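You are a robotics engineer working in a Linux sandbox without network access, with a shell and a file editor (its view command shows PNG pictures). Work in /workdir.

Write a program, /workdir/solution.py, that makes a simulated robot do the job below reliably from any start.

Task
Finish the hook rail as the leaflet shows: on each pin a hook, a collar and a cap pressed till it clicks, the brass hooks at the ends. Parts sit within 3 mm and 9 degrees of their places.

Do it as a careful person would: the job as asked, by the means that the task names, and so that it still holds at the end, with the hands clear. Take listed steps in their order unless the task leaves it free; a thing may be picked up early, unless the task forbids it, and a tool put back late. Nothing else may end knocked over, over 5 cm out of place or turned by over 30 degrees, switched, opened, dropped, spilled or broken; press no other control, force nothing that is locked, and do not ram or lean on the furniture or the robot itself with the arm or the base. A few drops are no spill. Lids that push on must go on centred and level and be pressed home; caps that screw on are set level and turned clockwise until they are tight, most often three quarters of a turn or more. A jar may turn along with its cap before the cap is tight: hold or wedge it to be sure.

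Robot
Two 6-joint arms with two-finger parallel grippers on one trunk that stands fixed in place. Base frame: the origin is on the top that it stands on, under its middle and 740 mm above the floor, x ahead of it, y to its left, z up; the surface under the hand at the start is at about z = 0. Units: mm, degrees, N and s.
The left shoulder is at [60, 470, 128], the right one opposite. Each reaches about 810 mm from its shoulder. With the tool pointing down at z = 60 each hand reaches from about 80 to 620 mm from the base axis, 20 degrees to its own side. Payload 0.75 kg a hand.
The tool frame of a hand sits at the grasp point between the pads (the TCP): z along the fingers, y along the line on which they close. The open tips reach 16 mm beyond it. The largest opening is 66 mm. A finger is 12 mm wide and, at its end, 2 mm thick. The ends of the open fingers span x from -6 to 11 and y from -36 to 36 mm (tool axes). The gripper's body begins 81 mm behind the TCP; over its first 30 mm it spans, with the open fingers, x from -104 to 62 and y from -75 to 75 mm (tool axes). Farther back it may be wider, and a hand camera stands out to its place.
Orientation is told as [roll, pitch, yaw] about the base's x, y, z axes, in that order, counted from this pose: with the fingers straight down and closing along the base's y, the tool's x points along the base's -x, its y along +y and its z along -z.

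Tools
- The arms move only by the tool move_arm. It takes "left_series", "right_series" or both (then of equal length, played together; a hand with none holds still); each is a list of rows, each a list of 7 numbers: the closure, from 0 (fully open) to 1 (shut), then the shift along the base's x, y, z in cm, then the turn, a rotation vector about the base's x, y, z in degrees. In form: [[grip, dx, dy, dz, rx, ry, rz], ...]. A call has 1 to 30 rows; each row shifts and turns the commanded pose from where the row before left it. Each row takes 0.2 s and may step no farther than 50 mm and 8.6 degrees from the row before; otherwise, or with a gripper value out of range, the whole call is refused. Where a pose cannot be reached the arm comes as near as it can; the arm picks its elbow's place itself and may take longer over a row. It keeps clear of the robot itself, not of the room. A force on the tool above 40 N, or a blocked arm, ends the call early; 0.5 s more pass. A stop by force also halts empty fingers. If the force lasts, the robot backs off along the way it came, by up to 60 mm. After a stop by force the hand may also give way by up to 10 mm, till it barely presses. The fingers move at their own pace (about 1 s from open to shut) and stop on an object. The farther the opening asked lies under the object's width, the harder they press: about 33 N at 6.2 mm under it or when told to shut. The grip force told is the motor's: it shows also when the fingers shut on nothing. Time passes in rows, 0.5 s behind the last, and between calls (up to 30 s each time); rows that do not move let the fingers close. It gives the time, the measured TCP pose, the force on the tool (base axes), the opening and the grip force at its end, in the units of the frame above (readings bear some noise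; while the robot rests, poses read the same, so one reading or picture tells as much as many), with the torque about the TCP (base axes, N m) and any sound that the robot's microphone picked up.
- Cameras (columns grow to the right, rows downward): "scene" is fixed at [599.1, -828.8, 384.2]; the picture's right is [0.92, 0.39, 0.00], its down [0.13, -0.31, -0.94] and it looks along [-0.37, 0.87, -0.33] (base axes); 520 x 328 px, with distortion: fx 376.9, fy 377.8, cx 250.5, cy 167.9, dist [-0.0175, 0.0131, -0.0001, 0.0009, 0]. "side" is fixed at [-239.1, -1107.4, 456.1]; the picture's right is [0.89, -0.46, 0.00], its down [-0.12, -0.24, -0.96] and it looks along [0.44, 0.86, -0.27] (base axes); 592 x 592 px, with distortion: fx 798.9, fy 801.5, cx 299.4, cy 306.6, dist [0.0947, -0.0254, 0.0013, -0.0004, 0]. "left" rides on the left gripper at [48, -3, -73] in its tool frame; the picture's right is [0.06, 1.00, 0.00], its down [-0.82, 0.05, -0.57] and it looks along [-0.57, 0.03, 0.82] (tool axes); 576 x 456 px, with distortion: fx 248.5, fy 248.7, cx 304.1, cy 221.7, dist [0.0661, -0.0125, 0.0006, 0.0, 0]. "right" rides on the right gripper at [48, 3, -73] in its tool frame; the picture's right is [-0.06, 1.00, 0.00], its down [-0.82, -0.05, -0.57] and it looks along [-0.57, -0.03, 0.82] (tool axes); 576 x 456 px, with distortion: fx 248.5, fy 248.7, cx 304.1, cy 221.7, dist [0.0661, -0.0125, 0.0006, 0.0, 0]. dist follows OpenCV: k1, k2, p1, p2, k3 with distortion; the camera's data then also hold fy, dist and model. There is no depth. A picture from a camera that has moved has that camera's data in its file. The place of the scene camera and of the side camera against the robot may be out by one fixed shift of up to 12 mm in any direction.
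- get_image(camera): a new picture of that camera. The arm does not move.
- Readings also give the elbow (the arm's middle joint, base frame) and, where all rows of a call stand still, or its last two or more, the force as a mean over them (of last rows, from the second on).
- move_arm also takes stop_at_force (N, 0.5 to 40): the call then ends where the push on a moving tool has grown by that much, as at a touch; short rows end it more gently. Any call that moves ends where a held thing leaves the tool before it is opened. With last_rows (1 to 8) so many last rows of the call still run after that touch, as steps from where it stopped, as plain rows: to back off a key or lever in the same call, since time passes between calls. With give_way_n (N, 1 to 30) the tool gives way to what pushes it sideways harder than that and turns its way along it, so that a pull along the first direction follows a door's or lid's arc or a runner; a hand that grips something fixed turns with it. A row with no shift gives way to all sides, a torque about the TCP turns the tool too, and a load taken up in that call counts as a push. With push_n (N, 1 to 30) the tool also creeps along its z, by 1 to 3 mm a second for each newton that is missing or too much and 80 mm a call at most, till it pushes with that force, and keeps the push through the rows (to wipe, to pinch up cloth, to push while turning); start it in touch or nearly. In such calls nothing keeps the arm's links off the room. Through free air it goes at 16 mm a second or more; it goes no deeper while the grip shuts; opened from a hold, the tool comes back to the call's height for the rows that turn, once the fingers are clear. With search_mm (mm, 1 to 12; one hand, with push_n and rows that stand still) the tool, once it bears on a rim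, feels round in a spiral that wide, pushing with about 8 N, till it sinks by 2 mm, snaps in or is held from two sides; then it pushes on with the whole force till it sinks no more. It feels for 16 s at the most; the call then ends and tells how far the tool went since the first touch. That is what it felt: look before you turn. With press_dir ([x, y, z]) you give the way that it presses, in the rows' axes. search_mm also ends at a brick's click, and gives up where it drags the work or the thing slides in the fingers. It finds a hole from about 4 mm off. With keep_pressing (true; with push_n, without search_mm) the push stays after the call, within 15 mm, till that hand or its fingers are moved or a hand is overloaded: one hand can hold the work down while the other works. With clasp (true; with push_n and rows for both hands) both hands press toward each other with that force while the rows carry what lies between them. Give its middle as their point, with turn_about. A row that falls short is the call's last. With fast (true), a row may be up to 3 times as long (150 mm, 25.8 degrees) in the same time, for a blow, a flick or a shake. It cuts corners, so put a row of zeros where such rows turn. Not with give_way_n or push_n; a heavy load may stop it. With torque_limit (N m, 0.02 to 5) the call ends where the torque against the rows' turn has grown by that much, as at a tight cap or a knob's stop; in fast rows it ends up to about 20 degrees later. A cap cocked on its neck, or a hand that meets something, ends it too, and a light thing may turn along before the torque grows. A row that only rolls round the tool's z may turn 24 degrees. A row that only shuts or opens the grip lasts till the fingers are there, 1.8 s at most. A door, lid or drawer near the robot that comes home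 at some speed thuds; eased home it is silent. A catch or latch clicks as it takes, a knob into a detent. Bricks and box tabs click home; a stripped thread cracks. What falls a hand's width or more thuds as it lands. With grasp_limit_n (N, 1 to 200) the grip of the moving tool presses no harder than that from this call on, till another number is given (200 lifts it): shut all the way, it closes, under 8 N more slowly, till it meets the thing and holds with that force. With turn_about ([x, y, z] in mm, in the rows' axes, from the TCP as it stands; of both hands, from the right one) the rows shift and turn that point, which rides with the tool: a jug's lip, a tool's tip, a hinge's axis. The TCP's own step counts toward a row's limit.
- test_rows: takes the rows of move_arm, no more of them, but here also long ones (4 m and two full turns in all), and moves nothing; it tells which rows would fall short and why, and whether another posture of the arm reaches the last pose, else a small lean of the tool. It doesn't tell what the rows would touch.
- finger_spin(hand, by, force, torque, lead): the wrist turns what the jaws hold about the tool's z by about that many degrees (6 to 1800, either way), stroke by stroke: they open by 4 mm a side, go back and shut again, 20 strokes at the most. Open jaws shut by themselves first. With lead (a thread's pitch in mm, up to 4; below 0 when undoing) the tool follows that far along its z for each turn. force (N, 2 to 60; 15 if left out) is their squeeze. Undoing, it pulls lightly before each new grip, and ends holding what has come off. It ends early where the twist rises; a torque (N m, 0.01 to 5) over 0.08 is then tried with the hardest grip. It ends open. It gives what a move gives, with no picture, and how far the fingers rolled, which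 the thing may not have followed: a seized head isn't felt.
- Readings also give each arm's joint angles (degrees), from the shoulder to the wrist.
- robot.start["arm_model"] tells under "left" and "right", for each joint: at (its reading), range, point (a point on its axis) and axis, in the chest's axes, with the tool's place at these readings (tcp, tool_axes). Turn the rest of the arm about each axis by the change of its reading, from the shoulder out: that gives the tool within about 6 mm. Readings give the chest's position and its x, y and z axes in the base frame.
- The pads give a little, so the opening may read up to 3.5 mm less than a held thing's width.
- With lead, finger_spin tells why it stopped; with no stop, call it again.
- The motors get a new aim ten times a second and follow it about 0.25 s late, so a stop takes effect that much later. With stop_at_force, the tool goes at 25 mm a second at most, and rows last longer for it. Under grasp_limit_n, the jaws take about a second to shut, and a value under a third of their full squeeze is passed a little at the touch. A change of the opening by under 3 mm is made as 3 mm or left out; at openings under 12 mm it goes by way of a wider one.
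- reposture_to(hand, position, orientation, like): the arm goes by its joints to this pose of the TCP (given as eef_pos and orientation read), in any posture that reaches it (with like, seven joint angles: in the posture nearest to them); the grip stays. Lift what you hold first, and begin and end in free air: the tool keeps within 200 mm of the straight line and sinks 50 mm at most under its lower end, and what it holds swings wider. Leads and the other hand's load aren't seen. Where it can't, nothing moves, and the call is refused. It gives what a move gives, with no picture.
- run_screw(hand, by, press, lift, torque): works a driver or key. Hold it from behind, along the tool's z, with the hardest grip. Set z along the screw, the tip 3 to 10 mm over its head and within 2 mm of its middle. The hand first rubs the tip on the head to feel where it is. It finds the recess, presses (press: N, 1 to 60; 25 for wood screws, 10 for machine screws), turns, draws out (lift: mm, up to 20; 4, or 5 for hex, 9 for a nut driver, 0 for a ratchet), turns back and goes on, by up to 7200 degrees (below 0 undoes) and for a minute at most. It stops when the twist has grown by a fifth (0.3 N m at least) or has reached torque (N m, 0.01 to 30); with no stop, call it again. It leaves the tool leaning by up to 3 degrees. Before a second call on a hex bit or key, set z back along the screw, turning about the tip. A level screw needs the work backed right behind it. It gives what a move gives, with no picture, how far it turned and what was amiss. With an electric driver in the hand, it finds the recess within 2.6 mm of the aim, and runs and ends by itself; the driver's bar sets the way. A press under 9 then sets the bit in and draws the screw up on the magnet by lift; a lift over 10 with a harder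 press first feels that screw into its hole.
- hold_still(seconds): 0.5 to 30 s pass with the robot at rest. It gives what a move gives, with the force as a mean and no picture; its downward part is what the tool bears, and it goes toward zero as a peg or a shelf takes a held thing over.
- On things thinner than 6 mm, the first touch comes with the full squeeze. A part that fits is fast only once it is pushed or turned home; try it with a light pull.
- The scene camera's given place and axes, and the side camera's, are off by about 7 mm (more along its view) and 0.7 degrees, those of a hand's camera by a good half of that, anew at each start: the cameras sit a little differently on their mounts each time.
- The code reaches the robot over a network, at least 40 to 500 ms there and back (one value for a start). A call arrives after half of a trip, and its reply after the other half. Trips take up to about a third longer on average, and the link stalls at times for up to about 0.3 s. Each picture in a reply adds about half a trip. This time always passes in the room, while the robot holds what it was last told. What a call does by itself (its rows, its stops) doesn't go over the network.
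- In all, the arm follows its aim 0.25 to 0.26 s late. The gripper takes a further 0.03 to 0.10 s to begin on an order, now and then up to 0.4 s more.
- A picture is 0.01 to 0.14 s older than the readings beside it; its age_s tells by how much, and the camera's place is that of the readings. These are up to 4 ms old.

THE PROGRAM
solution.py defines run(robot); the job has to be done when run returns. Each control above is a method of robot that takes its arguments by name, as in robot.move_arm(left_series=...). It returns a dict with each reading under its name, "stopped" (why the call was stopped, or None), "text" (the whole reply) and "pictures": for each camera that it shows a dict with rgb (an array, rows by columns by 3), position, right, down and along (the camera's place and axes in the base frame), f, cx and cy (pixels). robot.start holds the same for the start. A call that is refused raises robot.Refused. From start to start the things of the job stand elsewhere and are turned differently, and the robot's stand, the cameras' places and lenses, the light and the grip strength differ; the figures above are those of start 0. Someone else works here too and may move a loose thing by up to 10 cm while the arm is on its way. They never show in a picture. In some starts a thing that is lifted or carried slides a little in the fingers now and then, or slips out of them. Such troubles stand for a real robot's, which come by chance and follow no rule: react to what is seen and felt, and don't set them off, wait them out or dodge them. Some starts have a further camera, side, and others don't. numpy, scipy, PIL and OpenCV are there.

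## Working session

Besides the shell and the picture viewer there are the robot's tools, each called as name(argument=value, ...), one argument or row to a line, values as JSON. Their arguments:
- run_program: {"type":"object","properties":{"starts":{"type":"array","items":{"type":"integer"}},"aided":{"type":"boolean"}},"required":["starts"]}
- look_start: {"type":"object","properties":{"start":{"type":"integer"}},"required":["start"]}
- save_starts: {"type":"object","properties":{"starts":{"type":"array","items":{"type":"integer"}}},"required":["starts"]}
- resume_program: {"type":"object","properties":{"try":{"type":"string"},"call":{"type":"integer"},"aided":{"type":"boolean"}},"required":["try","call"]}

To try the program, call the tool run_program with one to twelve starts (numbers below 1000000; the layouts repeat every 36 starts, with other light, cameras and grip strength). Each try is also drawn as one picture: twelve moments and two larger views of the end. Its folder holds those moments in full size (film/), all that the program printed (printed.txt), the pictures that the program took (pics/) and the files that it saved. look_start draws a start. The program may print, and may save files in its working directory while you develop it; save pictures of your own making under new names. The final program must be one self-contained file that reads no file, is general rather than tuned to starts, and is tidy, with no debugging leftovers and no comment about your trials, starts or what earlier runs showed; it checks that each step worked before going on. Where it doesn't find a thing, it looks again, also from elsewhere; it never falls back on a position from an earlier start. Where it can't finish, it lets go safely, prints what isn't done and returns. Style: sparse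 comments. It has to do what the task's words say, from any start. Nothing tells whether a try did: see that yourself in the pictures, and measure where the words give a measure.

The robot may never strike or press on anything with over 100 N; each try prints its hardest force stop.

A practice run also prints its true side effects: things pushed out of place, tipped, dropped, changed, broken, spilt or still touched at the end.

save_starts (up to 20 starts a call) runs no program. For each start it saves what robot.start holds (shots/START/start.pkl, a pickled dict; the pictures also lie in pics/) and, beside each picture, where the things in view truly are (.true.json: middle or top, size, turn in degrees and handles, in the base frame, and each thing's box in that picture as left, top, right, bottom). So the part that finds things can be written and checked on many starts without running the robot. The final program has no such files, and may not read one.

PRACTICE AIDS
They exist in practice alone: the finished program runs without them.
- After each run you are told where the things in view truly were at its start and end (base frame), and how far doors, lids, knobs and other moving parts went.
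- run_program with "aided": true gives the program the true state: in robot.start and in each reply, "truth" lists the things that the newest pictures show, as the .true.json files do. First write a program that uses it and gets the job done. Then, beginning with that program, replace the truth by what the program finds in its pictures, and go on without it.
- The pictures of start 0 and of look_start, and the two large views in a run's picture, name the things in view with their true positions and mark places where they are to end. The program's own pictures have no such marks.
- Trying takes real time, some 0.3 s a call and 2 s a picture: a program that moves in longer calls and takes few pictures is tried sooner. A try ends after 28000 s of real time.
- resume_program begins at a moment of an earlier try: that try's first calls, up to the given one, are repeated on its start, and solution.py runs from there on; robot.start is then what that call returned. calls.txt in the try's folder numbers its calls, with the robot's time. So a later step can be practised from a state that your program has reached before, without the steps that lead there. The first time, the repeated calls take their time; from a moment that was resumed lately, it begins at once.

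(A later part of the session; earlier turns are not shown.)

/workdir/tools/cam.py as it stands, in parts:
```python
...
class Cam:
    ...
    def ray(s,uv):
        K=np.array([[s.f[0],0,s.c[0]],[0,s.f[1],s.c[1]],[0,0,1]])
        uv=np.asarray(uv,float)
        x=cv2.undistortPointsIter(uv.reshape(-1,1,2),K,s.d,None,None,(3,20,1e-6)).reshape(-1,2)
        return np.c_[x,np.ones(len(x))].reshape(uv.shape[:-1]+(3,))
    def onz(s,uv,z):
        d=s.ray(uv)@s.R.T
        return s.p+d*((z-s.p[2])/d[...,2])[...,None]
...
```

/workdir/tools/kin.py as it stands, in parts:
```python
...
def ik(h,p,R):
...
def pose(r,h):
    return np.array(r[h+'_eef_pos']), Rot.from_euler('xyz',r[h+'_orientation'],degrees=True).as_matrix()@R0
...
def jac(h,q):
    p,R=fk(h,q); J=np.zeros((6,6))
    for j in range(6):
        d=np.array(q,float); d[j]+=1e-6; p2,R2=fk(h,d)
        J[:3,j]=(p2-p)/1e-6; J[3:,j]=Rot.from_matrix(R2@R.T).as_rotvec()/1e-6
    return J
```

```bash
cd /workdir; cat > /tmp/fr2.py <<'E'
import sys,pickle; sys.path.insert(0,'tools')
from kin import *
np.set_printoptions(precision=2,suppress=True,linewidth=170)
log=pickle.load(open('runs/005_start0/log.pkl','rb'))
u=np.array([318,-330,0.]); u/=np.linalg.norm(u); t=np.array([-u[1],u[0],0]); B=np.array([u,t,[0,0,1]])
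E=[];F=[];TAU=[];tags=[]
for tag,h,c,r in log[6:]:
    q=ik(h,*pose(r,h)); e=np.degrees(ik(h,*c)-q); E.append(e); tags.append(tag[0])
    f=np.array(r.get(h+'_mean force',r[h+'_contact_force'])); T=np.array(r[h+'_wrist_torque']); F.append(np.r_[B@f,B@T])
    J=jac(h,q); TAU.append(J[:3].T@f/1000+J[3:].T@T)
E=np.array(E);F=np.array(F);TAU=np.array(TAU)
A=np.c_[E,np.ones(len(E))]
for k in range(6):
    c=np.linalg.lstsq(A,F[:,k],rcond=None)[0]; print(k,c,np.std(A@c-F[:,k]).round(3),np.std(F[:,k]).round(3))
print(q, np.degrees(q))
for i in range(0,len(E),3): print(tags[i],E[i],F[i])
E
python3 /tmp/fr2.py | tr -s ' '
```

```text
0 [ 6.13 -5.91 16. -20.63 10.72 -0.33 18.98] 1.533 7.783
1 [-1.72 -0.07 -0.36 -7.32 -0.65 -1.08 1.09] 0.481 0.547
2 [ 1.65 1.72 7.46 -4.32 4.55 0.98 5.2 ] 0.642 2.139
3 [ 0.01 0. -0.05 -0.19 -0.13 0.01 0.02] 0.02 0.025
4 [ 0.34 -0. 0.39 -0.01 0.17 -0.04 0.32] 0.051 0.142
5 [ 0.07 0.01 0.01 0.3 0. 0.04 -0.05] 0.022 0.025
[-0.8 0.39 1.48 -0. 1.28 -0.8 ] [-45.75 22.11 85.06 -0.23 73.61 -45.59]
m [ 0.23 0.55 -0.34 0.14 -0.2 0.2 ] [ 7.64 -0.28 3.4 0.05 0.23 0.02]
z [ 0.21 0.61 -0.54 0.14 -0.07 0.28] [ 6.32 -0.12 2.87 0.05 0.18 0.03]
z [ 0.24 0.56 -0.59 0.07 -0.03 0.33] [ 4.76 -0.25 2.09 0.05 0.18 0.01]
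z [ 0.2 0.54 -0.62 0.15 -0.05 0.27] [ 3.99 -0.24 1.8 0.04 0.16 -0.05]
h [ 0.18 0.56 -0.69 0.15 -0. 0.25] [ 3.02 -0.33 0.83 -0.02 0.08 0. ]
h [ 0.17 0.58 -0.76 0.15 0.05 0.23] [ 1.87 -0.3 0.38 0.01 0.11 0. ]
h [ 0.16 0.59 -0.78 0.15 0.06 0.23] [ 1.26 -0.27 0.35 0.03 0.07 0. ]
z [ 0.1 0.72 -0.38 0.22 -0.26 0.05] [ 0.43 -0.42 1. 0.03 0.23 0.06]
z [ 0.15 0.88 -0.34 0.14 -0.26 0.22] [ 6.02 -0.67 2.7 0.05 0.19 0.05]
z [ 0.03 1. -0.32 0.21 -0.17 -0.02] [ 1.78 -0.74 3.2 0.02 0.26 0.02]
z [ 0.04 1.06 -0.17 0.21 -0.25 -0.01] [ 0.72 -0.55 3.8 0.05 0.19 0. ]
z [ 0.04 1.17 -0.04 0.2 -0.22 -0.01] [ 2.48 -0.02 4.4 0.01 0.24 0.05]
z [ 0.01 1.24 -0.15 0.2 -0.16 -0.05] [ 2.84 -0.37 3.8 -0.01 0.19 0.01]
r [-0. 1.29 -0.26 0.2 -0.25 0.04] [ 1.99 -0.39 4.1 0.04 0.23 0.02]
r [ 0.01 1.18 -1. 0.14 0.11 0.07] [-8.85 0.47 -1.8 0.03 -0.06 0.04]
r [-0.02 1.28 -1.17 0.22 0.1 0.02] [-11.95 0.13 -2.9 0.03 -0.2 -0.01]
r [-0.04 1.32 -1.38 0.22 0.27 0. ] [-11.54 0.42 -2.1 0.02 -0.16 0.01]
r [-0.07 1.37 -1.44 0.22 0.29 -0.03] [-13.45 0.88 -1.9 0.03 -0.2 0.04]
r [-0.06 1.45 -1.52 0.21 0.43 -0.01] [-11.95 -0.29 -1.7 -0.01 -0.21 -0.01]
r [-0.06 1.27 -1.42 0.22 0.37 -0.01] [-12.75 0.9 -2.8 0.02 -0.16 0.01]
R [-0.07 0.94 -0.84 0.22 0.12 -0.02] [-3.11 -0.34 -0.8 0. -0.04 0. ]
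R [-0.06 0.49 -0.39 0.22 -0.02 -0.01] [7. 0.34 2.8 0.03 0.21 0.04]
R [-0.07 0.13 -0.25 0.22 -0.09 -0.03] [ 9.2 -0.11 2.4 0.02 0.22 0.01]
R [-0.03 -0.23 -0.26 0.16 -0.21 0.02] [11.03 0.35 1.4 0.04 0.23 0.02]
R [-0.06 -0.55 -0.21 0.24 -0.15 -0.03] [12.51 0.3 0.4 -0.02 0.2 0.04]
R [-0.06 -0.85 -0.13 0.24 -0.23 -0.03] [14.86 -0.29 0.7 0.02 0.24 -0.03]
R [-0.06 -0.89 -0.17 0.24 -0.14 -0.04] [14.79 -0.65 0.8 -0.05 0.23 0. ]
R [-0.09 -0.75 -0.2 0.24 -0.25 -0.07] [13.44 0.11 0. -0. 0.24 0.05]
t [ 0.03 -0.69 -0.39 0.17 -0.05 0.08] [13.16 -0.32 0. -0. 0.21 0.01]
t [ 0.09 -0.58 -0.51 0.17 -0.04 0.03] [10.27 -0.59 -0.5 0.02 0.06 0.05]
t [ 0.06 -0.5 -0.59 0.23 0.03 -0.02] [10.12 -0.17 -0.6 0. 0.25 0.01]
t [ 0.05 -0.48 -0.57 0.23 -0.02 -0.02] [ 4.95 0.23 -1.1 -0.01 0.08 0.04]
t [ 0.07 -0.4 -0.61 0.23 -0.05 0.1 ] [ 6.1 -0.88 -1.5 0.03 0.06 0.02]
T [-0.09 -0.29 -0.72 0.23 0.09 -0.06] [ 6.23 -0.31 -1.7 0.03 0.06 0.01]
T [-0.24 -0.32 -0.63 0.23 0.04 -0.21] [ 5.17 -0.26 -2.3 -0.04 0.08 0. ]
T [-0.27 -0.31 -0.57 0.23 -0.04 -0.34] [ 5.37 0.1 -0.9 0.03 0.04 -0.03]
T [-0.23 -0.14 -0.78 0.23 0.14 -0.3 ] [ 4.45 0.44 -1.9 0.02 -0.01 -0.06]
```

```bash
cd /workdir; df -h /workdir /tmp | head; mkdir -p src; cat > src/a_geometry.py <<'E'
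import cv2
import numpy as np
from scipy import ndimage as ndi
from scipy.spatial.transform import Rotation

UP = np.array([0.0, 0.0, 1.0])
DOWN = np.diag([-1.0, 1.0, -1.0])


def turn(vector):
    return cv2.Rodrigues(np.asarray(vector, float))[0]


def turn_vector(matrix):
    return Rotation.from_matrix(matrix).as_rotvec()


def about(axis, angle):
    c, s = np.cos(angle), np.sin(angle)
    i, j = (axis + 1) % 3, (axis + 2) % 3
    m = np.eye(3)
    m[i, i], m[j, j], m[j, i], m[i, j] = c, c, s, -s
    return m


def unit(v):
    v = np.asarray(v, float)
    return v / np.maximum(np.linalg.norm(v, axis=-1, keepdims=True), 1e-9)


def wrap(angle):
    return (angle + np.pi) % (2 * np.pi) - np.pi


class Pose:
    def __init__(self, p=(0, 0, 0), R=None):
        self.p = np.array(p, float)
        self.R = np.eye(3) if R is None else R

    def __matmul__(self, other):
        return Pose(self.p + self.R @ other.p, self.R @ other.R)

    def __call__(self, points):
        return np.asarray(points, float) @ self.R.T + self.p

    def inv(self):
        return Pose(-self.R.T @ self.p, self.R.T)

    def shifted(self, shift):
        return Pose(self.p + shift, self.R)

    def nudged(self, x):
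        return Pose(self.p + x[:3], turn(x[3:6]) @ self.R)

    def minus(self, other):
        return np.r_[self.p - other.p, turn_vector(self.R @ other.R.T)]


def hand_down(p, yaw=0.0):
    return Pose(p, about(2, yaw) @ DOWN)


class Chain:
    """Kinematics of one arm; angles in radians, right-handed, zero when it points up."""
    UPPER = np.array([59.5, 0.0, 300.0])
    FORE, HAND = 300.0, 199.75
    AXES = (2, 1, 1, 2, 1, 2)
    LOW = np.radians([-170, -95, 26, -150, 12, -171])
    HIGH = np.radians([170, 68, 170, 150, 121, 171])

    def __init__(self, shoulder):
        self.shoulder = np.array(shoulder, float)

    def frames(self, q):
        R, p, points, axes = np.eye(3), self.shoulder, [], []
        for j, axis in enumerate(self.AXES):
            points.append(p)
            axes.append(R[:, axis])
            R = R @ about(axis, q[j])
            if j == 1:
                p = p + R @ self.UPPER
            elif j == 2:
                p = p + R[:, 2] * self.FORE
        return np.array(points), np.array(axes), Pose(p + R[:, 2] * self.HAND, R)

    def forward(self, q):
        return self.frames(q)[2]

    def jacobian(self, q):
        points, axes, tool = self.frames(q)
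        return np.vstack([np.cross(axes, tool.p - points).T, axes.T])

    def weights(self, q):
        points, axes, tool = self.frames(q)
        masses = ((1.3, (points[1] + points[2]) / 2), (1.2, (points[2] + points[4]) / 2),
                  (1.0, tool([0, 0, -100])))
        moments = np.zeros(6)
        for (mass, centre), last in zip(masses, (2, 3, 5)):
            arms = np.cross(centre - points[:last], -UP)
            moments[:last] += mass * 0.00981 * (arms * axes[:last]).sum(1)
        return moments

    def inverse(self, pose):
        w = pose.p - pose.R[:, 2] * self.HAND - self.shoulder
        radius, upper = np.hypot(w[0], w[1]), np.linalg.norm(self.UPPER)
        kink = np.arctan2(self.UPPER[0], self.UPPER[2])
        cosine = (w @ w - upper ** 2 - self.FORE ** 2) / (2 * upper * self.FORE)
        bend = np.arccos(np.clip(cosine, -1, 1))
        q0 = np.arctan2(w[1], w[0])
        q1 = (np.arctan2(radius, w[2]) - kink
              - np.arctan2(self.FORE * np.sin(bend), upper + self.FORE * np.cos(bend)))
        m = (about(2, q0) @ about(1, q1 + bend + kink)).T @ pose.R
        return np.array([q0, q1, bend + kink, np.arctan2(m[1, 2], m[0, 2]),
                         np.arccos(np.clip(m[2, 2], -1, 1)), np.arctan2(m[2, 1], -m[2, 0])])

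    def margin(self, q):
        return np.degrees(min((q - self.LOW).min(), (self.HIGH - q).min()))
E
cat > /tmp/motion0.py <<'E'

class Slack:
    """Learns how far each joint's aim has to lead the joint against sag and friction."""
    PRIOR = np.radians([[0, 0, 0.2, 0], [0.25, 0, 0.6, 0.07], [-0.83, 0, 0.4, 0.05],
                        [0, 0, 0.2, 0], [0.05, 0, 0.25, 0], [0, 0, 0.25, 0]])
    SPREAD = np.radians([[0.05, 0, 0.08, 0], [0.4, 0.08, 0.3, 0.05], [0.4, 0.15, 0.2, 0.05],
                         [0.2, 0.8, 0.1, 0.2], [0.2, 0.4, 0.1, 0.2], [0.05, 0, 0.1, 0]])
    NOISE = np.radians([0.05, 0.1, 0.08, 0.08, 0.08, 0.08])

    def __init__(self, chain):
        self.chain = chain
        self.x = np.r_[self.PRIOR.ravel(), np.zeros(6)]
        self.P = np.diag(np.r_[self.SPREAD.ravel(), [0.5] * 3, [0.002] * 3] ** 2)

    def terms(self, q, way):
        g = self.chain.weights(q)
        H = np.zeros((6, 30))
        for j in range(6):
            H[j, 4 * j:4 * j + 4] = 1, g[j], way[j], way[j] * abs(g[j])
        H[:, 24:] = np.linalg.pinv(self.chain.jacobian(q))
        return H

    def lead(self, q, way):
        return self.terms(q, way) @ self.x

    def learn(self, q, way, lead):
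        H = self.terms(q, way)
        for j in np.flatnonzero(way):
            h = H[j]
            s = h @ self.P @ h + self.NOISE[j] ** 2
            miss = lead[j] - h @ self.x
            s *= max(1.0, miss ** 2 / s / 9)
            gain = self.P @ h / s
            self.x += gain * miss
            self.P -= np.outer(gain, h @ self.P)


class Arm:
    def __init__(self, robot, side):
        self.robot, self.side = robot, side
        start = robot.start
        self.chain = Chain(np.add(start["arm_model"][side]["point"][1], [0, 0, 128]))
        self.slack = Slack(self.chain)
        self.closure = 0.0
        self.take(start)
        self.aim = self.read

    def take(self, reply):
        R = Rotation.from_euler("xyz", reply[self.side + "_orientation"], degrees=True).as_matrix()
        self.read = Pose(reply[self.side + "_eef_pos"], R @ DOWN)
        self.q = self.chain.inverse(self.read)
        self.gap = reply[self.side + "_finger_gap"]
        self.reply = reply

    def play(self, aims, **options):
        rows = []
        for aim in aims:
            step = aim.minus(self.aim)
            n = int(max(np.linalg.norm(step[:3]) / 48, np.degrees(np.linalg.norm(step[3:])) / 8.3)) + 1
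            rows += [[self.closure, *(step[:3] / n / 10), *np.degrees(step[3:] / n)]] * n
            self.aim = aim
        for k in range(0, len(rows), 30):
            series = [[float(v) for v in row] for row in rows[k:k + 30]]
            self.take(self.robot.move_arm(**{self.side + "_series": series}, **options))
            if self.reply["stopped"]:
                print('STOP', self.reply["stopped"])

    def line(self, q0, q1, step=35.0):
        a, b = self.chain.forward(q0), self.chain.forward(q1)
        swing = max(np.abs(q1 - q0)[3:].max(), np.linalg.norm(b.minus(a)[3:]))
        n = int(max(np.linalg.norm(b.p - a.p) / step, np.degrees(swing) / 7.5)) + 1
        path = []
        for t in np.arange(1, n + 1) / n:
            mixed = q0 + t * (q1 - q0)
            q = self.chain.inverse(Pose(a.p + t * (b.p - a.p), self.chain.forward(mixed).R))
            path.append(q if self.chain.margin(q) > -2 and abs(q[5] - mixed[5]) < 1 else mixed)
        return path

    def follow(self, path, settle=2):
        aims, last, way = [], self.q, np.zeros(6)
        for q in path:
            moving = np.abs(q - last) > np.radians(0.03)
            way = np.where(moving, np.sign(q - last), way)
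            last = np.where(moving, q, last)
            lead = self.slack.lead(q, way)
            aims.append(self.chain.forward(q + lead))
        relaxed = self.chain.forward(q + self.slack.lead(q, 0 * way))
        q0 = self.q
        self.play(aims + aims[-1:] * settle + [relaxed])
        LOG.append(('move', self.side, dict(q0=q0, path=np.array(path), way=way, lead=lead, q=self.q, settle=settle, r=slim(self.reply))))
        self.slack.learn(self.q, way, q + lead - self.q)

    def go(self, *poses, step=35.0, settle=2):
        path = [self.q]
        for pose in poses:
            path += self.line(path[-1], self.chain.inverse(pose), step)
        self.follow(path[1:], settle)

LOG=[]
def slim(r): return {k:v for k,v in r.items() if k not in('text','truth','pictures')}
E
cat > /tmp/body.py <<'E'
import pickle
def run(robot):
    arms={h:Arm(robot,h) for h in('left','right')}
    T=robot.start['truth']
    rail=np.array([t for t in T if 'rail' in t['name']][0]['centre'])
    rng=np.random.default_rng(int(T[0]['centre'][0]))
    def pic(a,tag):
        r=robot.get_image(camera=a.side); p=dict(r['pictures'][a.side]); del p['rgb']
        LOG.append(('pic',a.side,dict(pic=p,q=a.q,r=slim(a.reply),truth=r['truth'],tag=tag)))
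    def ok(a,P): return a.chain.margin(a.chain.inverse(P))>0
    def look(a,p,yaw,tag,tilt=(0,0),g=0,via=None):
        P=hand_down(p,np.radians(yaw)).nudged(np.r_[0,0,0,np.radians(tilt),0])
        if not ok(a,P): print('skip',tag,p,yaw); return
        a.closure=g
        if via:
            V=[Pose([*a.read.p[:2],via],a.read.R),Pose([*P.p[:2],via],P.R)]
            a.go(*[v for v in V if ok(a,v)],P,settle=int(rng.integers(1,4)))
        else: a.go(P,settle=int(rng.integers(1,4)))
        pic(a,tag)
    arms['right'].go(hand_down([260,-400,230]))
    for h,sg in(('left',1),('right',-1)):
        a=arms[h]
        end=rail[1]+sg*160; mid=rail[1]+sg*80
        if sg*end<40: end=sg*40
        if sg*mid<30: mid=sg*30
        look(a,[rail[0]+10,end,200],0,'rail')
        look(a,[rail[0]+20,mid,100],0,'rail')
        look(a,[rail[0]-10,end,110],-sg*70,'rail',g=0.3)
        look(a,[rail[0]-25,end,90],-sg*179,'rail',g=0.5)
        look(a,[rail[0]-10,mid,100],-sg*179,'rail',g=0.77)
        look(a,[rail[0]-60,end+sg*40,150],-sg*130,'rail',g=0.0)
        look(a,[rail[0]-40,end+sg*60,140],-sg*60,'rail',tilt=(0,-25))
        ys=rail[1]+(np.array([270,370,470]) if sg>0 else -np.array([220,320,420]))
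        for x,yaw in((rail[0]-30,0),(rail[0]+140,0)):
            for y in ys: look(a,[x,y,170],yaw,'survey')
            ys=ys[::-1]
        mine=[t for t in T if 'rail' not in t['name'] and 'cloth' not in t['name'] and ('hook' in t['name'])==(sg>0)]
        n=0
        for t in mine:
            odd=t['foot_top_z'][0]<17
            c=np.array(t['centre'])
            if not odd and sg<0 and rng.random()<0.6: continue
            z=max(t['foot_top_z'][1]+45,80) if odd or sg<0 else 115
            yaws=[0,rng.choice([-70,70])] if odd or sg<0 else [(t['yaw']+270+180)%360-180]
            if sg>0 and not odd and c[0]>480: yaws=[0]
            for yaw in yaws:
                if c[0]>500 and sg>0 and abs(yaw)<60 and c[0]+125>660: yaw=70
                look(a,[c[0],c[1],z],yaw,t['name'],via=135 if sg>0 else None)
        a.go(hand_down([*a.read.p[:2],180]),hand_down([260,sg*400,230]))
    pickle.dump(LOG,open('log.pkl','wb'))
E
cat src/a_geometry.py /tmp/motion0.py /tmp/body.py > solution.py
cat > tools/fake.py <<'E'
import pickle,sys,json,glob,numpy as np
sys.path.insert(0,'/workdir/tools'); sys.path.insert(0,'/workdir')
import kin
from scipy.spatial.transform import Rotation as Rot
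class Fake:
    def __init__(s,i):
        s.start=pickle.load(open(f'/workdir/shots/{i}/start.pkl','rb')); seen={}
        for f in glob.glob(f'/workdir/shots/{i}/pics/*.true.json'):
            for t in json.load(open(f))['things']: seen[(t['name'],tuple(t['centre']))]=t
        s.start['truth']=list(seen.values()); s.P={h:list(kin.pose(s.start,h)) for h in('left','right')}; s.t=0; s.n=0; s.low=1e9
    def rep(s):
        r=dict(s.start); r['time_s']=s.t
        for h in s.P: r[h+'_eef_pos']=list(s.P[h][0]); r[h+'_orientation']=list(Rot.from_matrix(s.P[h][1]@kin.R0).as_euler('xyz',degrees=True))
        return r
    def move_arm(s,**k):
        for h in s.P:
            rows=k.get(h+'_series',[]); assert len(rows)<=30
            for r in rows:
                assert np.linalg.norm(r[1:4])<=5 and np.linalg.norm(r[4:])<=8.6
                s.P[h]=[s.P[h][0]+np.array(r[1:4])*10,Rot.from_rotvec(r[4:],degrees=True).as_matrix()@s.P[h][1]]; s.t+=0.2; s.low=min(s.low,s.P[h][0][2])
        s.t+=0.5
        return s.rep()
    def get_image(s,camera): s.n+=1; return s.rep()
E
cd /tmp; python3 - <<'E'
import sys; sys.path.insert(0,'/workdir/tools')
from fake import *
import solution
for i in (3,9,18,26):
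    f=Fake(i); solution.run(f); print(f.t,f.n,f.low)
E
```

```text
Filesystem      Size  Used Avail Use% Mounted on
/dev/vda        252G  1.7G   80G   3% /
/dev/vda        252G  1.7G   80G   3% /
135.20000000000073 42 62.26262872267739
skip tall brass hook [np.float64(309.0), np.float64(460.0), 115] -180.0
skip survey [np.float64(505.0), np.float64(-110.0), 170] 0
137.20000000000064 43 64.8000668115898
161.59999999999948 49 69.21632050715252
135.90000000000072 40 63.765103086069274
```

```bash
cd /workdir; python3 - <<'E'
import sys; sys.path.insert(0,'tools')
from cam import *
log=pickle.load(open('runs/003_start0/log.pkl','rb'))
c=Cam(log[0][1]['pictures']['left'])
print('wall',c.onz([[300,377],[430,385]],0).round(0),'board far',c.onz([[300,300],[430,307]],18).round(0),'board left',c.onz([[570,15],[470,160]],18).round(0),'leaflet',c.onz([[235,297],[242,372]],0).round(0))
s=pickle.load(open('shots/0/start.pkl','rb')); c=Cam(s['pictures']['side'])
for x in (580,600,620,640):
    d=c.ray([[409,177],[571,205]])@c.R.T; print(x,(c.p+d*((x-c.p[0])/d[:,0])[:,None]).round(0).tolist())
print(c.onz([[345,312],[481,381],[574,364]],0).round(0), c.onz([[376,492],[588,437],[143,305]],18).round(0))
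E
```

```text
wall [[767. 309.   0.]
 [775. 555.   0.]] board far [[527. 297.  18.]
 [528. 465.  18.]] board left [[240. 449.  18.]
 [333. 431.  18.]] leaflet [[548. 208.   0.]
 [753. 203.   0.]]
580 [[580.0, 69.0, 294.0], [580.0, -309.0, 294.0]]
600 [[600.0, 98.0, 290.0], [600.0, -290.0, 290.0]]
620 [[620.0, 127.0, 286.0], [620.0, -270.0, 286.0]]
640 [[640.0, 156.0, 282.0], [640.0, -251.0, 282.0]]
[[ 567.  261.    0.]
 [ 560. -177.    0.]
 [ 749. -183.   -0.]] [[ 202. -431.   18.]
 [ 521. -430.   18.]
 [ 194.  439.   18.]]
```

run_program(
  starts=[3,5,6,9,18,30,35,19,26,22],
  aided=true,
)

```text
start 3: the program ran to its end; ended at 160 s after 88 calls; force stops 0; side effects: none; picture: runs/006_start3/film.png
truly, at the start (base frame, mm): tall brass hook middle [309.0, 410.0, 47.0], turned -90.0 degrees; metal collar middle [535.0, -224.0, 5.0], turned 105.0 degrees; short steel hook middle [401.0, 495.0, 38.0], turned 14.0 degrees; metal collar middle [465.0, -260.0, 23.0], turned -90.0 degrees; short steel hook middle [532.0, 450.0, 12.0], turned -172.0 degrees; metal collar middle [524.0, -272.0, 7.0], turned 80.0 degrees; short steel hook middle [483.0, 284.0, 38.0], turned -177.0 degrees; metal collar middle [425.0, -186.0, 23.0], turned -91.0 degrees; tall brass hook middle [309.0, 340.0, 47.0], turned -90.0 degrees; metal collar middle [388.0, -286.0, 23.0], turned -177.0 degrees; cream dome cap middle [369.0, -227.0, 26.0], turned -148.0 degrees; cream dome cap middle [325.0, -257.0, 26.0], turned 33.0 degrees; cream dome cap middle [307.0, -330.0, 26.0], turned -82.0 degrees; cream dome cap middle [279.0, -116.0, 26.0], turned -47.0 degrees; cream dome cap middle [280.0, -290.0, 26.0], turned -90.0 degrees; pinned red rail middle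 [365.0, 60.0, 36.0], turned -90.0 degrees
truly, at the end (base frame, mm): tall brass hook middle [309.0, 410.0, 47.0], turned -90.0 degrees; metal collar middle [535.0, -224.0, 5.0], turned 105.0 degrees; short steel hook middle [401.0, 495.0, 38.0], turned 14.0 degrees; metal collar middle [465.0, -260.0, 23.0], turned -90.0 degrees; short steel hook middle [532.0, 450.0, 12.0], turned -172.0 degrees; metal collar middle [524.0, -272.0, 7.0], turned 80.0 degrees; short steel hook middle [483.0, 284.0, 38.0], turned -177.0 degrees; metal collar middle [425.0, -186.0, 23.0], turned -91.0 degrees; tall brass hook middle [309.0, 340.0, 47.0], turned -90.0 degrees; metal collar middle [388.0, -286.0, 23.0], turned -177.0 degrees; cream dome cap middle [369.0, -227.0, 26.0], turned -148.0 degrees; cream dome cap middle [325.0, -257.0, 26.0], turned 33.0 degrees; cream dome cap middle [307.0, -330.0, 26.0], turned -82.0 degrees; cream dome cap middle [279.0, -116.0, 26.0], turned -47.0 degrees; cream dome cap middle [280.0, -290.0, 26.0], turned -90.0 degrees; green cloth middle [342.0, -562.0, 19.0], its own corners [[440.0, -643.0, 1.0], [351.0, -503.0, 4.0], [385.0, -471.0, 18.0], [210.0, -664.0, 1.0]], 31% lying open

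start 5: the program ran to its end; ended at 146 s after 88 calls; force stops 0; side effects: none; picture: runs/006_start5/film.png
truly, at the start (base frame, mm): tall brass hook middle [309.0, 360.0, 47.0], turned -90.0 degrees; metal collar middle [534.0, -256.0, 5.0], turned -141.0 degrees; short steel hook middle [489.0, 412.0, 38.0], turned -24.0 degrees; metal collar middle [439.0, -316.0, 23.0], turned 111.0 degrees; short steel hook middle [482.0, 347.0, 38.0], turned -113.0 degrees; metal collar middle [465.0, -370.0, 23.0], turned -90.0 degrees; short steel hook middle [535.0, 285.0, 28.0], turned -91.0 degrees; metal collar middle [410.0, -235.0, 23.0], turned -11.0 degrees; tall brass hook middle [309.0, 290.0, 47.0], turned -90.0 degrees; metal collar middle [419.0, -411.0, 23.0], turned -17.0 degrees; cream dome cap middle [372.0, -258.0, 26.0], turned 169.0 degrees; cream dome cap middle [301.0, -279.0, 26.0], turned 76.0 degrees; cream dome cap middle [383.0, -344.0, 26.0], turned 28.0 degrees; cream dome cap middle [272.0, -202.0, 26.0], turned -2.0 degrees; cream dome cap middle [282.0, -372.0, 26.0], turned -143.0 degrees; pinned red rail middle [365.0, 10.0, 36.0], turned -90.0 degrees
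truly, at the end (base frame, mm): tall brass hook middle [309.0, 360.0, 47.0], turned -90.0 degrees; metal collar middle [534.0, -256.0, 5.0], turned -141.0 degrees; short steel hook middle [489.0, 412.0, 38.0], turned -24.0 degrees; metal collar middle [439.0, -316.0, 23.0], turned 111.0 degrees; short steel hook middle [482.0, 347.0, 38.0], turned -113.0 degrees; metal collar middle [465.0, -370.0, 23.0], turned -90.0 degrees; short steel hook middle [535.0, 285.0, 28.0], turned -91.0 degrees; metal collar middle [410.0, -235.0, 23.0], turned -11.0 degrees; tall brass hook middle [309.0, 290.0, 47.0], turned -90.0 degrees; metal collar middle [419.0, -411.0, 23.0], turned -17.0 degrees; cream dome cap middle [372.0, -258.0, 26.0], turned 169.0 degrees; cream dome cap middle [301.0, -279.0, 26.0], turned 76.0 degrees; cream dome cap middle [383.0, -344.0, 26.0], turned 28.0 degrees; cream dome cap middle [272.0, -202.0, 26.0], turned -2.0 degrees; cream dome cap middle [282.0, -372.0, 26.0], turned -143.0 degrees; green cloth middle [343.0, -612.0, 19.0], its own corners [[441.0, -693.0, 1.0], [351.0, -553.0, 4.0], [385.0, -521.0, 18.0], [211.0, -714.0, 1.0]], 31% lying open

start 6: the program ran to its end; ended at 164 s after 96 calls; force stops 0; side effects: none; picture: runs/006_start6/film.png
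truly, at the start (base frame, mm): tall brass hook middle [309.0, 410.0, 47.0], turned -90.0 degrees; metal collar middle [494.0, -172.0, 23.0], turned -26.0 degrees; short steel hook middle [484.0, 440.0, 38.0], turned 100.0 degrees; metal collar middle [540.0, -248.0, 5.0], turned -73.0 degrees; short steel hook middle [450.0, 365.0, 38.0], turned -136.0 degrees; metal collar middle [489.0, -328.0, 23.0], turned 147.0 degrees; short steel hook middle [568.0, 294.0, 6.0], turned 163.0 degrees; metal collar middle [431.0, -242.0, 23.0], turned 134.0 degrees; tall brass hook middle [309.0, 340.0, 47.0], turned -90.0 degrees; metal collar middle [434.0, -386.0, 7.0], turned -177.0 degrees; cream dome cap middle [374.0, -205.0, 26.0], turned 4.0 degrees; cream dome cap middle [358.0, -292.0, 26.0], turned 44.0 degrees; cream dome cap middle [334.0, -350.0, 26.0], turned -134.0 degrees; cream dome cap middle [287.0, -195.0, 26.0], turned -175.0 degrees; cream dome cap middle [280.0, -290.0, 26.0], turned -90.0 degrees; pinned red rail middle [365.0, 60.0, 36.0], turned -90.0 degrees
truly, at the end (base frame, mm): tall brass hook middle [309.0, 410.0, 47.0], turned -90.0 degrees; metal collar middle [494.0, -172.0, 23.0], turned -26.0 degrees; short steel hook middle [484.0, 440.0, 38.0], turned 100.0 degrees; metal collar middle [540.0, -248.0, 5.0], turned -73.0 degrees; short steel hook middle [450.0, 365.0, 38.0], turned -136.0 degrees; metal collar middle [489.0, -328.0, 23.0], turned 147.0 degrees; short steel hook middle [568.0, 294.0, 6.0], turned 163.0 degrees; metal collar middle [431.0, -242.0, 23.0], turned 134.0 degrees; tall brass hook middle [309.0, 340.0, 47.0], turned -90.0 degrees; metal collar middle [434.0, -386.0, 7.0], turned -177.0 degrees; cream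 dome cap middle [374.0, -205.0, 26.0], turned 4.0 degrees; cream dome cap middle [358.0, -292.0, 26.0], turned 44.0 degrees; cream dome cap middle [334.0, -350.0, 26.0], turned -134.0 degrees; cream dome cap middle [287.0, -195.0, 26.0], turned -175.0 degrees; cream dome cap middle [280.0, -290.0, 26.0], turned -90.0 degrees; green cloth middle [342.0, -562.0, 19.0], its own corners [[440.0, -643.0, 1.0], [351.0, -503.0, 4.0], [385.0, -471.0, 18.0], [210.0, -664.0, 1.0]], 31% lying open

start 9: the program ran to its end; ended at 145 s after 90 calls; force stops 0; side effects: none; picture: runs/006_start9/film.png
truly, at the start (base frame, mm): tall brass hook middle [309.0, 460.0, 47.0], turned -90.0 degrees; metal collar middle [495.0, -175.0, 23.0], turned -163.0 degrees; short steel hook middle [499.0, 475.0, 38.0], turned -106.0 degrees; metal collar middle [483.0, -215.0, 23.0], turned -74.0 degrees; short steel hook middle [395.0, 433.0, 38.0], turned 54.0 degrees; metal collar middle [521.0, -339.0, 7.0], turned -87.0 degrees; short steel hook middle [452.0, 340.0, 38.0], turned 166.0 degrees; metal collar middle [401.0, -206.0, 23.0], turned -87.0 degrees; tall brass hook middle [309.0, 390.0, 47.0], turned -90.0 degrees; metal collar middle [450.0, -321.0, 23.0], turned -35.0 degrees; cream dome cap middle [384.0, -149.0, 26.0], turned -135.0 degrees; cream dome cap middle [334.0, -237.0, 26.0], turned -52.0 degrees; cream dome cap middle [335.0, -363.0, 8.0], turned -35.0 degrees; cream dome cap middle [279.0, -214.0, 26.0], turned -179.0 degrees; cream dome cap middle [280.0, -387.0, 8.0], turned 179.0 degrees; pinned red rail middle [365.0, 110.0, 36.0], turned -90.0 degrees
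truly, at the end (base frame, mm): tall brass hook middle [309.0, 460.0, 47.0], turned -90.0 degrees; metal collar middle [495.0, -175.0, 23.0], turned -163.0 degrees; short steel hook middle [499.0, 475.0, 38.0], turned -106.0 degrees; metal collar middle [483.0, -215.0, 23.0], turned -74.0 degrees; short steel hook middle [395.0, 433.0, 38.0], turned 54.0 degrees; metal collar middle [521.0, -339.0, 7.0], turned -87.0 degrees; short steel hook middle [452.0, 340.0, 38.0], turned 166.0 degrees; metal collar middle [401.0, -206.0, 23.0], turned -87.0 degrees; tall brass hook middle [309.0, 390.0, 47.0], turned -90.0 degrees; metal collar middle [450.0, -321.0, 23.0], turned -35.0 degrees; cream dome cap middle [384.0, -149.0, 26.0], turned -135.0 degrees; cream dome cap middle [334.0, -237.0, 26.0], turned -52.0 degrees; cream dome cap middle [335.0, -363.0, 8.0], turned -35.0 degrees; cream dome cap middle [279.0, -214.0, 26.0], turned -179.0 degrees; cream dome cap middle [280.0, -387.0, 8.0], turned 179.0 degrees; green cloth middle [342.0, -512.0, 19.0], its own corners [[440.0, -593.0, 1.0], [351.0, -453.0, 4.0], [385.0, -421.0, 18.0], [210.0, -614.0, 1.0]], 31% lying open
skip tall brass hook [np.float64(309.0), np.float64(460.0), 115] -180.0
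skip survey [np.float64(505.0), np.float64(-110.0), 170] 0

start 18: the program ran to its end; ended at 182 s after 103 calls; force stops 0; side effects: none; picture: runs/006_start18/film.png
truly, at the start (base frame, mm): tall brass hook middle [309.0, 410.0, 47.0], turned -90.0 degrees; metal collar middle [500.0, -235.0, 23.0], turned 88.0 degrees; short steel hook middle [437.0, 537.0, 6.0], turned 139.0 degrees; metal collar middle [503.0, -293.0, 23.0], turned -10.0 degrees; short steel hook middle [486.0, 390.0, 38.0], turned 43.0 degrees; metal collar middle [526.0, -374.0, 7.0], turned 96.0 degrees; short steel hook middle [541.0, 315.0, 20.0], turned -91.0 degrees; metal collar middle [420.0, -207.0, 23.0], turned -123.0 degrees; tall brass hook middle [309.0, 340.0, 47.0], turned -90.0 degrees; metal collar middle [410.0, -362.0, 23.0], turned 19.0 degrees; cream dome cap middle [330.0, -215.0, 26.0], turned 75.0 degrees; cream dome cap middle [336.0, -301.0, 26.0], turned 15.0 degrees; cream dome cap middle [361.0, -428.0, 7.0], turned 14.0 degrees; cream dome cap middle [296.0, -185.0, 26.0], turned 54.0 degrees; cream dome cap middle [299.0, -361.0, 26.0], turned -93.0 degrees; pinned red rail middle [365.0, 60.0, 36.0], turned -90.0 degrees
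truly, at the end (base frame, mm): tall brass hook middle [309.0, 410.0, 47.0], turned -90.0 degrees; metal collar middle [500.0, -235.0, 23.0], turned 88.0 degrees; metal collar middle [425.0, -250.0, 23.0], turned -8.0 degrees; short steel hook middle [486.0, 390.0, 38.0], turned 43.0 degrees; metal collar middle [526.0, -374.0, 7.0], turned 96.0 degrees; short steel hook middle [541.0, 315.0, 20.0], turned -91.0 degrees; metal collar middle [420.0, -207.0, 23.0], turned -123.0 degrees; tall brass hook middle [309.0, 340.0, 47.0], turned -90.0 degrees; metal collar middle [410.0, -362.0, 23.0], turned 19.0 degrees; cream dome cap middle [330.0, -215.0, 26.0], turned 75.0 degrees; cream dome cap middle [336.0, -301.0, 26.0], turned 15.0 degrees; cream dome cap middle [361.0, -428.0, 7.0], turned 14.0 degrees; cream dome cap middle [296.0, -185.0, 26.0], turned 54.0 degrees; cream dome cap middle [299.0, -361.0, 26.0], turned -93.0 degrees; green cloth middle [343.0, -562.0, 19.0], its own corners [[441.0, -643.0, 1.0], [351.0, -503.0, 4.0], [385.0, -471.0, 18.0], [211.0, -664.0, 1.0]], 31% lying open; pinned red rail middle [365.0, 60.0, 36.0], turned -90.0 degrees

start 30: the program ran to its end; ended at 197 s after 95 calls; force stops 0; side effects: none; picture: runs/006_start30/film.png
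truly, at the start (base frame, mm): tall brass hook middle [309.0, 410.0, 47.0], turned -90.0 degrees; metal collar middle [496.0, -202.0, 23.0], turned -90.0 degrees; short steel hook middle [361.0, 545.0, 6.0], turned 107.0 degrees; metal collar middle [510.0, -248.0, 23.0], turned -77.0 degrees; short steel hook middle [408.0, 366.0, 38.0], turned 70.0 degrees; metal collar middle [475.0, -354.0, 23.0], turned 19.0 degrees; short steel hook middle [534.0, 291.0, 20.0], turned -154.0 degrees; metal collar middle [388.0, -243.0, 23.0], turned 138.0 degrees; tall brass hook middle [309.0, 340.0, 47.0], turned -90.0 degrees; metal collar middle [432.0, -346.0, 23.0], turned 160.0 degrees; cream dome cap middle [342.0, -179.0, 26.0], turned -61.0 degrees; cream dome cap middle [371.0, -281.0, 26.0], turned -161.0 degrees; cream dome cap middle [328.0, -423.0, 7.0], turned 134.0 degrees; cream dome cap middle [278.0, -194.0, 26.0], turned -43.0 degrees; cream dome cap middle [298.0, -292.0, 26.0], turned 77.0 degrees; pinned red rail middle [365.0, 60.0, 36.0], turned -90.0 degrees
truly, at the end (base frame, mm): tall brass hook middle [309.0, 410.0, 47.0], turned -90.0 degrees; metal collar middle [496.0, -202.0, 23.0], turned -90.0 degrees; short steel hook middle [361.0, 545.0, 6.0], turned 107.0 degrees; metal collar middle [510.0, -248.0, 23.0], turned -77.0 degrees; short steel hook middle [408.0, 366.0, 38.0], turned 70.0 degrees; metal collar middle [475.0, -354.0, 23.0], turned 19.0 degrees; short steel hook middle [534.0, 291.0, 20.0], turned -154.0 degrees; metal collar middle [388.0, -243.0, 23.0], turned 138.0 degrees; tall brass hook middle [309.0, 340.0, 47.0], turned -90.0 degrees; metal collar middle [432.0, -346.0, 23.0], turned 160.0 degrees; cream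 dome cap middle [342.0, -179.0, 26.0], turned -61.0 degrees; cream dome cap middle [371.0, -281.0, 26.0], turned -161.0 degrees; cream dome cap middle [328.0, -423.0, 7.0], turned 134.0 degrees; cream dome cap middle [278.0, -194.0, 26.0], turned -43.0 degrees; cream dome cap middle [298.0, -292.0, 26.0], turned 77.0 degrees; green cloth middle [342.0, -562.0, 19.0], its own corners [[440.0, -643.0, 1.0], [351.0, -503.0, 4.0], [385.0, -471.0, 18.0], [210.0, -664.0, 1.0]], 31% lying open

start 35: the program ran to its end; ended at 147 s after 89 calls; force stops 0; side effects: none; picture: runs/006_start35/film.png
truly, at the start (base frame, mm): tall brass hook middle [309.0, 410.0, 47.0], turned -90.0 degrees; metal collar middle [504.0, -218.0, 23.0], turned 35.0 degrees; short steel hook middle [383.0, 526.0, 6.0], turned -53.0 degrees; metal collar middle [508.0, -272.0, 23.0], turned 99.0 degrees; short steel hook middle [508.0, 356.0, 38.0], turned -9.0 degrees; metal collar middle [521.0, -349.0, 7.0], turned 81.0 degrees; short steel hook middle [420.0, 328.0, 38.0], turned 141.0 degrees; metal collar middle [436.0, -247.0, 23.0], turned 6.0 degrees; tall brass hook middle [309.0, 340.0, 47.0], turned -90.0 degrees; metal collar middle [448.0, -359.0, 23.0], turned 176.0 degrees; cream dome cap middle [379.0, -233.0, 26.0], turned 74.0 degrees; cream dome cap middle [388.0, -278.0, 26.0], turned 89.0 degrees; cream dome cap middle [416.0, -307.0, 26.0], turned -12.0 degrees; cream dome cap middle [264.0, -199.0, 26.0], turned -60.0 degrees; cream dome cap middle [288.0, -367.0, 26.0], turned 32.0 degrees; pinned red rail middle [365.0, 60.0, 36.0], turned -90.0 degrees
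truly, at the end (base frame, mm): tall brass hook middle [309.0, 410.0, 47.0], turned -90.0 degrees; metal collar middle [504.0, -218.0, 23.0], turned 35.0 degrees; short steel hook middle [383.0, 526.0, 6.0], turned -53.0 degrees; metal collar middle [508.0, -272.0, 23.0], turned 99.0 degrees; short steel hook middle [508.0, 356.0, 38.0], turned -9.0 degrees; metal collar middle [521.0, -349.0, 7.0], turned 81.0 degrees; short steel hook middle [420.0, 328.0, 38.0], turned 141.0 degrees; metal collar middle [436.0, -247.0, 23.0], turned 6.0 degrees; tall brass hook middle [309.0, 340.0, 47.0], turned -90.0 degrees; metal collar middle [448.0, -359.0, 23.0], turned 176.0 degrees; cream dome cap middle [379.0, -233.0, 26.0], turned 74.0 degrees; cream dome cap middle [388.0, -278.0, 26.0], turned 89.0 degrees; cream dome cap middle [416.0, -307.0, 26.0], turned -12.0 degrees; cream dome cap middle [264.0, -199.0, 26.0], turned -60.0 degrees; cream dome cap middle [288.0, -367.0, 26.0], turned 32.0 degrees; green cloth middle [342.0, -562.0, 19.0], its own corners [[440.0, -643.0, 1.0], [351.0, -503.0, 4.0], [385.0, -471.0, 18.0], [210.0, -664.0, 1.0]], 31% lying open

start 19: the program ran to its end; ended at 145 s after 89 calls; force stops 0; side effects: none; picture: runs/006_start19/film.png
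truly, at the start (base frame, mm): tall brass hook middle [309.0, 310.0, 47.0], turned -90.0 degrees; metal collar middle [520.0, -270.0, 7.0], turned 87.0 degrees; short steel hook middle [465.0, 387.0, 38.0], turned -110.0 degrees; metal collar middle [446.0, -377.0, 23.0], turned 56.0 degrees; short steel hook middle [432.0, 280.0, 38.0], turned -90.0 degrees; metal collar middle [528.0, -467.0, 7.0], turned -95.0 degrees; short steel hook middle [499.0, 262.0, 38.0], turned 118.0 degrees; metal collar middle [426.0, -294.0, 23.0], turned 67.0 degrees; tall brass hook middle [309.0, 240.0, 47.0], turned -90.0 degrees; metal collar middle [407.0, -439.0, 23.0], turned 147.0 degrees; cream dome cap middle [366.0, -337.0, 26.0], turned 144.0 degrees; cream dome cap middle [335.0, -360.0, 26.0], turned -90.0 degrees; cream dome cap middle [329.0, -455.0, 26.0], turned 82.0 degrees; cream dome cap middle [298.0, -234.0, 26.0], turned 161.0 degrees; cream dome cap middle [280.0, -390.0, 26.0], turned -90.0 degrees; pinned red rail middle [365.0, -40.0, 36.0], turned -90.0 degrees
truly, at the end (base frame, mm): tall brass hook middle [309.0, 310.0, 47.0], turned -90.0 degrees; metal collar middle [520.0, -270.0, 7.0], turned 87.0 degrees; short steel hook middle [465.0, 387.0, 38.0], turned -110.0 degrees; metal collar middle [446.0, -377.0, 23.0], turned 56.0 degrees; short steel hook middle [432.0, 280.0, 38.0], turned -90.0 degrees; metal collar middle [528.0, -467.0, 7.0], turned -95.0 degrees; short steel hook middle [499.0, 262.0, 38.0], turned 118.0 degrees; metal collar middle [426.0, -294.0, 23.0], turned 67.0 degrees; tall brass hook middle [309.0, 240.0, 47.0], turned -90.0 degrees; metal collar middle [407.0, -439.0, 23.0], turned 147.0 degrees; cream dome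 cap middle [366.0, -337.0, 26.0], turned 144.0 degrees; cream dome cap middle [335.0, -360.0, 26.0], turned -90.0 degrees; cream dome cap middle [329.0, -455.0, 26.0], turned 82.0 degrees; cream dome cap middle [298.0, -234.0, 26.0], turned 161.0 degrees; cream dome cap middle [280.0, -390.0, 26.0], turned -90.0 degrees; green cloth middle [343.0, -662.0, 19.0], its own corners [[441.0, -743.0, 1.0], [351.0, -603.0, 4.0], [385.0, -571.0, 18.0], [211.0, -764.0, 1.0]], 31% lying open
skip short steel hook [np.float64(465.0), np.float64(387.0), 115] 160.0

start 26: the program ran to its end; ended at 154 s after 85 calls; force stops 0; side effects: none; picture: runs/006_start26/film.png
truly, at the start (base frame, mm): tall brass hook middle [309.0, 410.0, 47.0], turned -90.0 degrees; metal collar middle [450.0, -227.0, 23.0], turned 42.0 degrees; short steel hook middle [404.0, 446.0, 38.0], turned 21.0 degrees; metal collar middle [465.0, -260.0, 23.0], turned -90.0 degrees; short steel hook middle [575.0, 426.0, 6.0], turned 18.0 degrees; metal collar middle [479.0, -355.0, 23.0], turned -133.0 degrees; short steel hook middle [430.0, 285.0, 38.0], turned 133.0 degrees; metal collar middle [421.0, -190.0, 23.0], turned -118.0 degrees; tall brass hook middle [309.0, 340.0, 47.0], turned -90.0 degrees; metal collar middle [410.0, -290.0, 23.0], turned -90.0 degrees; cream dome cap middle [334.0, -244.0, 26.0], turned -174.0 degrees; cream dome cap middle [373.0, -263.0, 26.0], turned -152.0 degrees; cream dome cap middle [387.0, -349.0, 26.0], turned 135.0 degrees; cream dome cap middle [280.0, -216.0, 26.0], turned 159.0 degrees; cream dome cap middle [299.0, -329.0, 26.0], turned 161.0 degrees; pinned red rail middle [365.0, 60.0, 36.0], turned -90.0 degrees
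truly, at the end (base frame, mm): tall brass hook middle [309.0, 410.0, 47.0], turned -90.0 degrees; metal collar middle [450.0, -227.0, 23.0], turned 42.0 degrees; short steel hook middle [404.0, 446.0, 38.0], turned 21.0 degrees; metal collar middle [465.0, -260.0, 23.0], turned -90.0 degrees; short steel hook middle [575.0, 426.0, 6.0], turned 18.0 degrees; metal collar middle [479.0, -355.0, 23.0], turned -133.0 degrees; short steel hook middle [430.0, 285.0, 38.0], turned 133.0 degrees; metal collar middle [421.0, -190.0, 23.0], turned -118.0 degrees; tall brass hook middle [309.0, 340.0, 47.0], turned -90.0 degrees; metal collar middle [410.0, -290.0, 23.0], turned -90.0 degrees; cream dome cap middle [334.0, -244.0, 26.0], turned -174.0 degrees; cream dome cap middle [373.0, -263.0, 26.0], turned -152.0 degrees; cream dome cap middle [387.0, -349.0, 26.0], turned 135.0 degrees; cream dome cap middle [280.0, -216.0, 26.0], turned 159.0 degrees; cream dome cap middle [299.0, -329.0, 26.0], turned 161.0 degrees; green cloth middle [342.0, -562.0, 19.0], its own corners [[440.0, -643.0, 1.0], [351.0, -503.0, 4.0], [385.0, -471.0, 18.0], [210.0, -664.0, 1.0]], 31% lying open

start 22: the program ran to its end; ended at 131 s after 79 calls; force stops 0; side effects: none; picture: runs/006_start22/film.png
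truly, at the start (base frame, mm): tall brass hook middle [259.0, 310.0, 47.0], turned -90.0 degrees; metal collar middle [420.0, -342.0, 23.0], turned 6.0 degrees; short steel hook middle [439.0, 329.0, 38.0], turned 160.0 degrees; metal collar middle [428.0, -389.0, 23.0], turned -52.0 degrees; short steel hook middle [346.0, 273.0, 38.0], turned 160.0 degrees; metal collar middle [441.0, -435.0, 23.0], turned 111.0 degrees; short steel hook middle [432.0, 233.0, 38.0], turned 46.0 degrees; metal collar middle [372.0, -358.0, 23.0], turned 70.0 degrees; tall brass hook middle [259.0, 240.0, 47.0], turned -90.0 degrees; metal collar middle [354.0, -458.0, 23.0], turned -17.0 degrees; cream dome cap middle [266.0, -328.0, 26.0], turned 139.0 degrees; cream dome cap middle [315.0, -379.0, 26.0], turned -100.0 degrees; cream dome cap middle [270.0, -472.0, 26.0], turned -11.0 degrees; cream dome cap middle [175.0, -286.0, 26.0], turned 128.0 degrees; cream dome cap middle [241.0, -440.0, 26.0], turned 3.0 degrees; pinned red rail middle [315.0, -40.0, 36.0], turned -90.0 degrees
truly, at the end (base frame, mm): tall brass hook middle [259.0, 310.0, 47.0], turned -90.0 degrees; metal collar middle [420.0, -342.0, 23.0], turned 6.0 degrees; short steel hook middle [439.0, 329.0, 38.0], turned 160.0 degrees; metal collar middle [428.0, -389.0, 23.0], turned -52.0 degrees; short steel hook middle [346.0, 273.0, 38.0], turned 160.0 degrees; metal collar middle [441.0, -435.0, 23.0], turned 111.0 degrees; short steel hook middle [432.0, 233.0, 38.0], turned 46.0 degrees; metal collar middle [438.0, -290.0, 23.0], turned 87.0 degrees; tall brass hook middle [259.0, 240.0, 47.0], turned -90.0 degrees; metal collar middle [354.0, -458.0, 23.0], turned -17.0 degrees; cream dome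 cap middle [266.0, -328.0, 26.0], turned 139.0 degrees; cream dome cap middle [315.0, -379.0, 26.0], turned -100.0 degrees; cream dome cap middle [270.0, -472.0, 26.0], turned -11.0 degrees; cream dome cap middle [175.0, -286.0, 26.0], turned 128.0 degrees; cream dome cap middle [241.0, -440.0, 26.0], turned 3.0 degrees; green cloth middle [293.0, -662.0, 19.0], its own corners [[391.0, -743.0, 1.0], [301.0, -603.0, 4.0], [335.0, -571.0, 18.0], [161.0, -764.0, 1.0]], 31% lying open
```

```bash
cd /workdir; ls -la --time-style=full-iso runs/006*/printed.txt runs/006*/solution.py | awk '{print $7,$9}'
```

```text
22:22:34.558382249 runs/006_start18/printed.txt
22:22:34.002962163 runs/006_start18/solution.py
22:23:03.522741744 runs/006_start19/printed.txt
22:22:14.197356263 runs/006_start19/solution.py
22:22:14.566926844 runs/006_start22/printed.txt
22:22:13.945956327 runs/006_start22/solution.py
22:21:49.808250709 runs/006_start26/printed.txt
22:21:49.278328357 runs/006_start26/solution.py
22:22:10.009485355 runs/006_start3/printed.txt
22:22:09.466835673 runs/006_start3/solution.py
22:22:35.235697002 runs/006_start30/printed.txt
22:22:34.717033291 runs/006_start30/solution.py
22:21:47.133289362 runs/006_start35/printed.txt
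22:21:46.581435332 runs/006_start35/solution.py
22:22:12.512113528 runs/006_start5/printed.txt
22:22:10.177088928 runs/006_start5/solution.py
22:21:47.358042220 runs/006_start6/printed.txt
22:21:46.824075650 runs/006_start6/solution.py
22:23:41.058740058 runs/006_start9/printed.txt
22:21:47.039091740 runs/006_start9/solution.py
```

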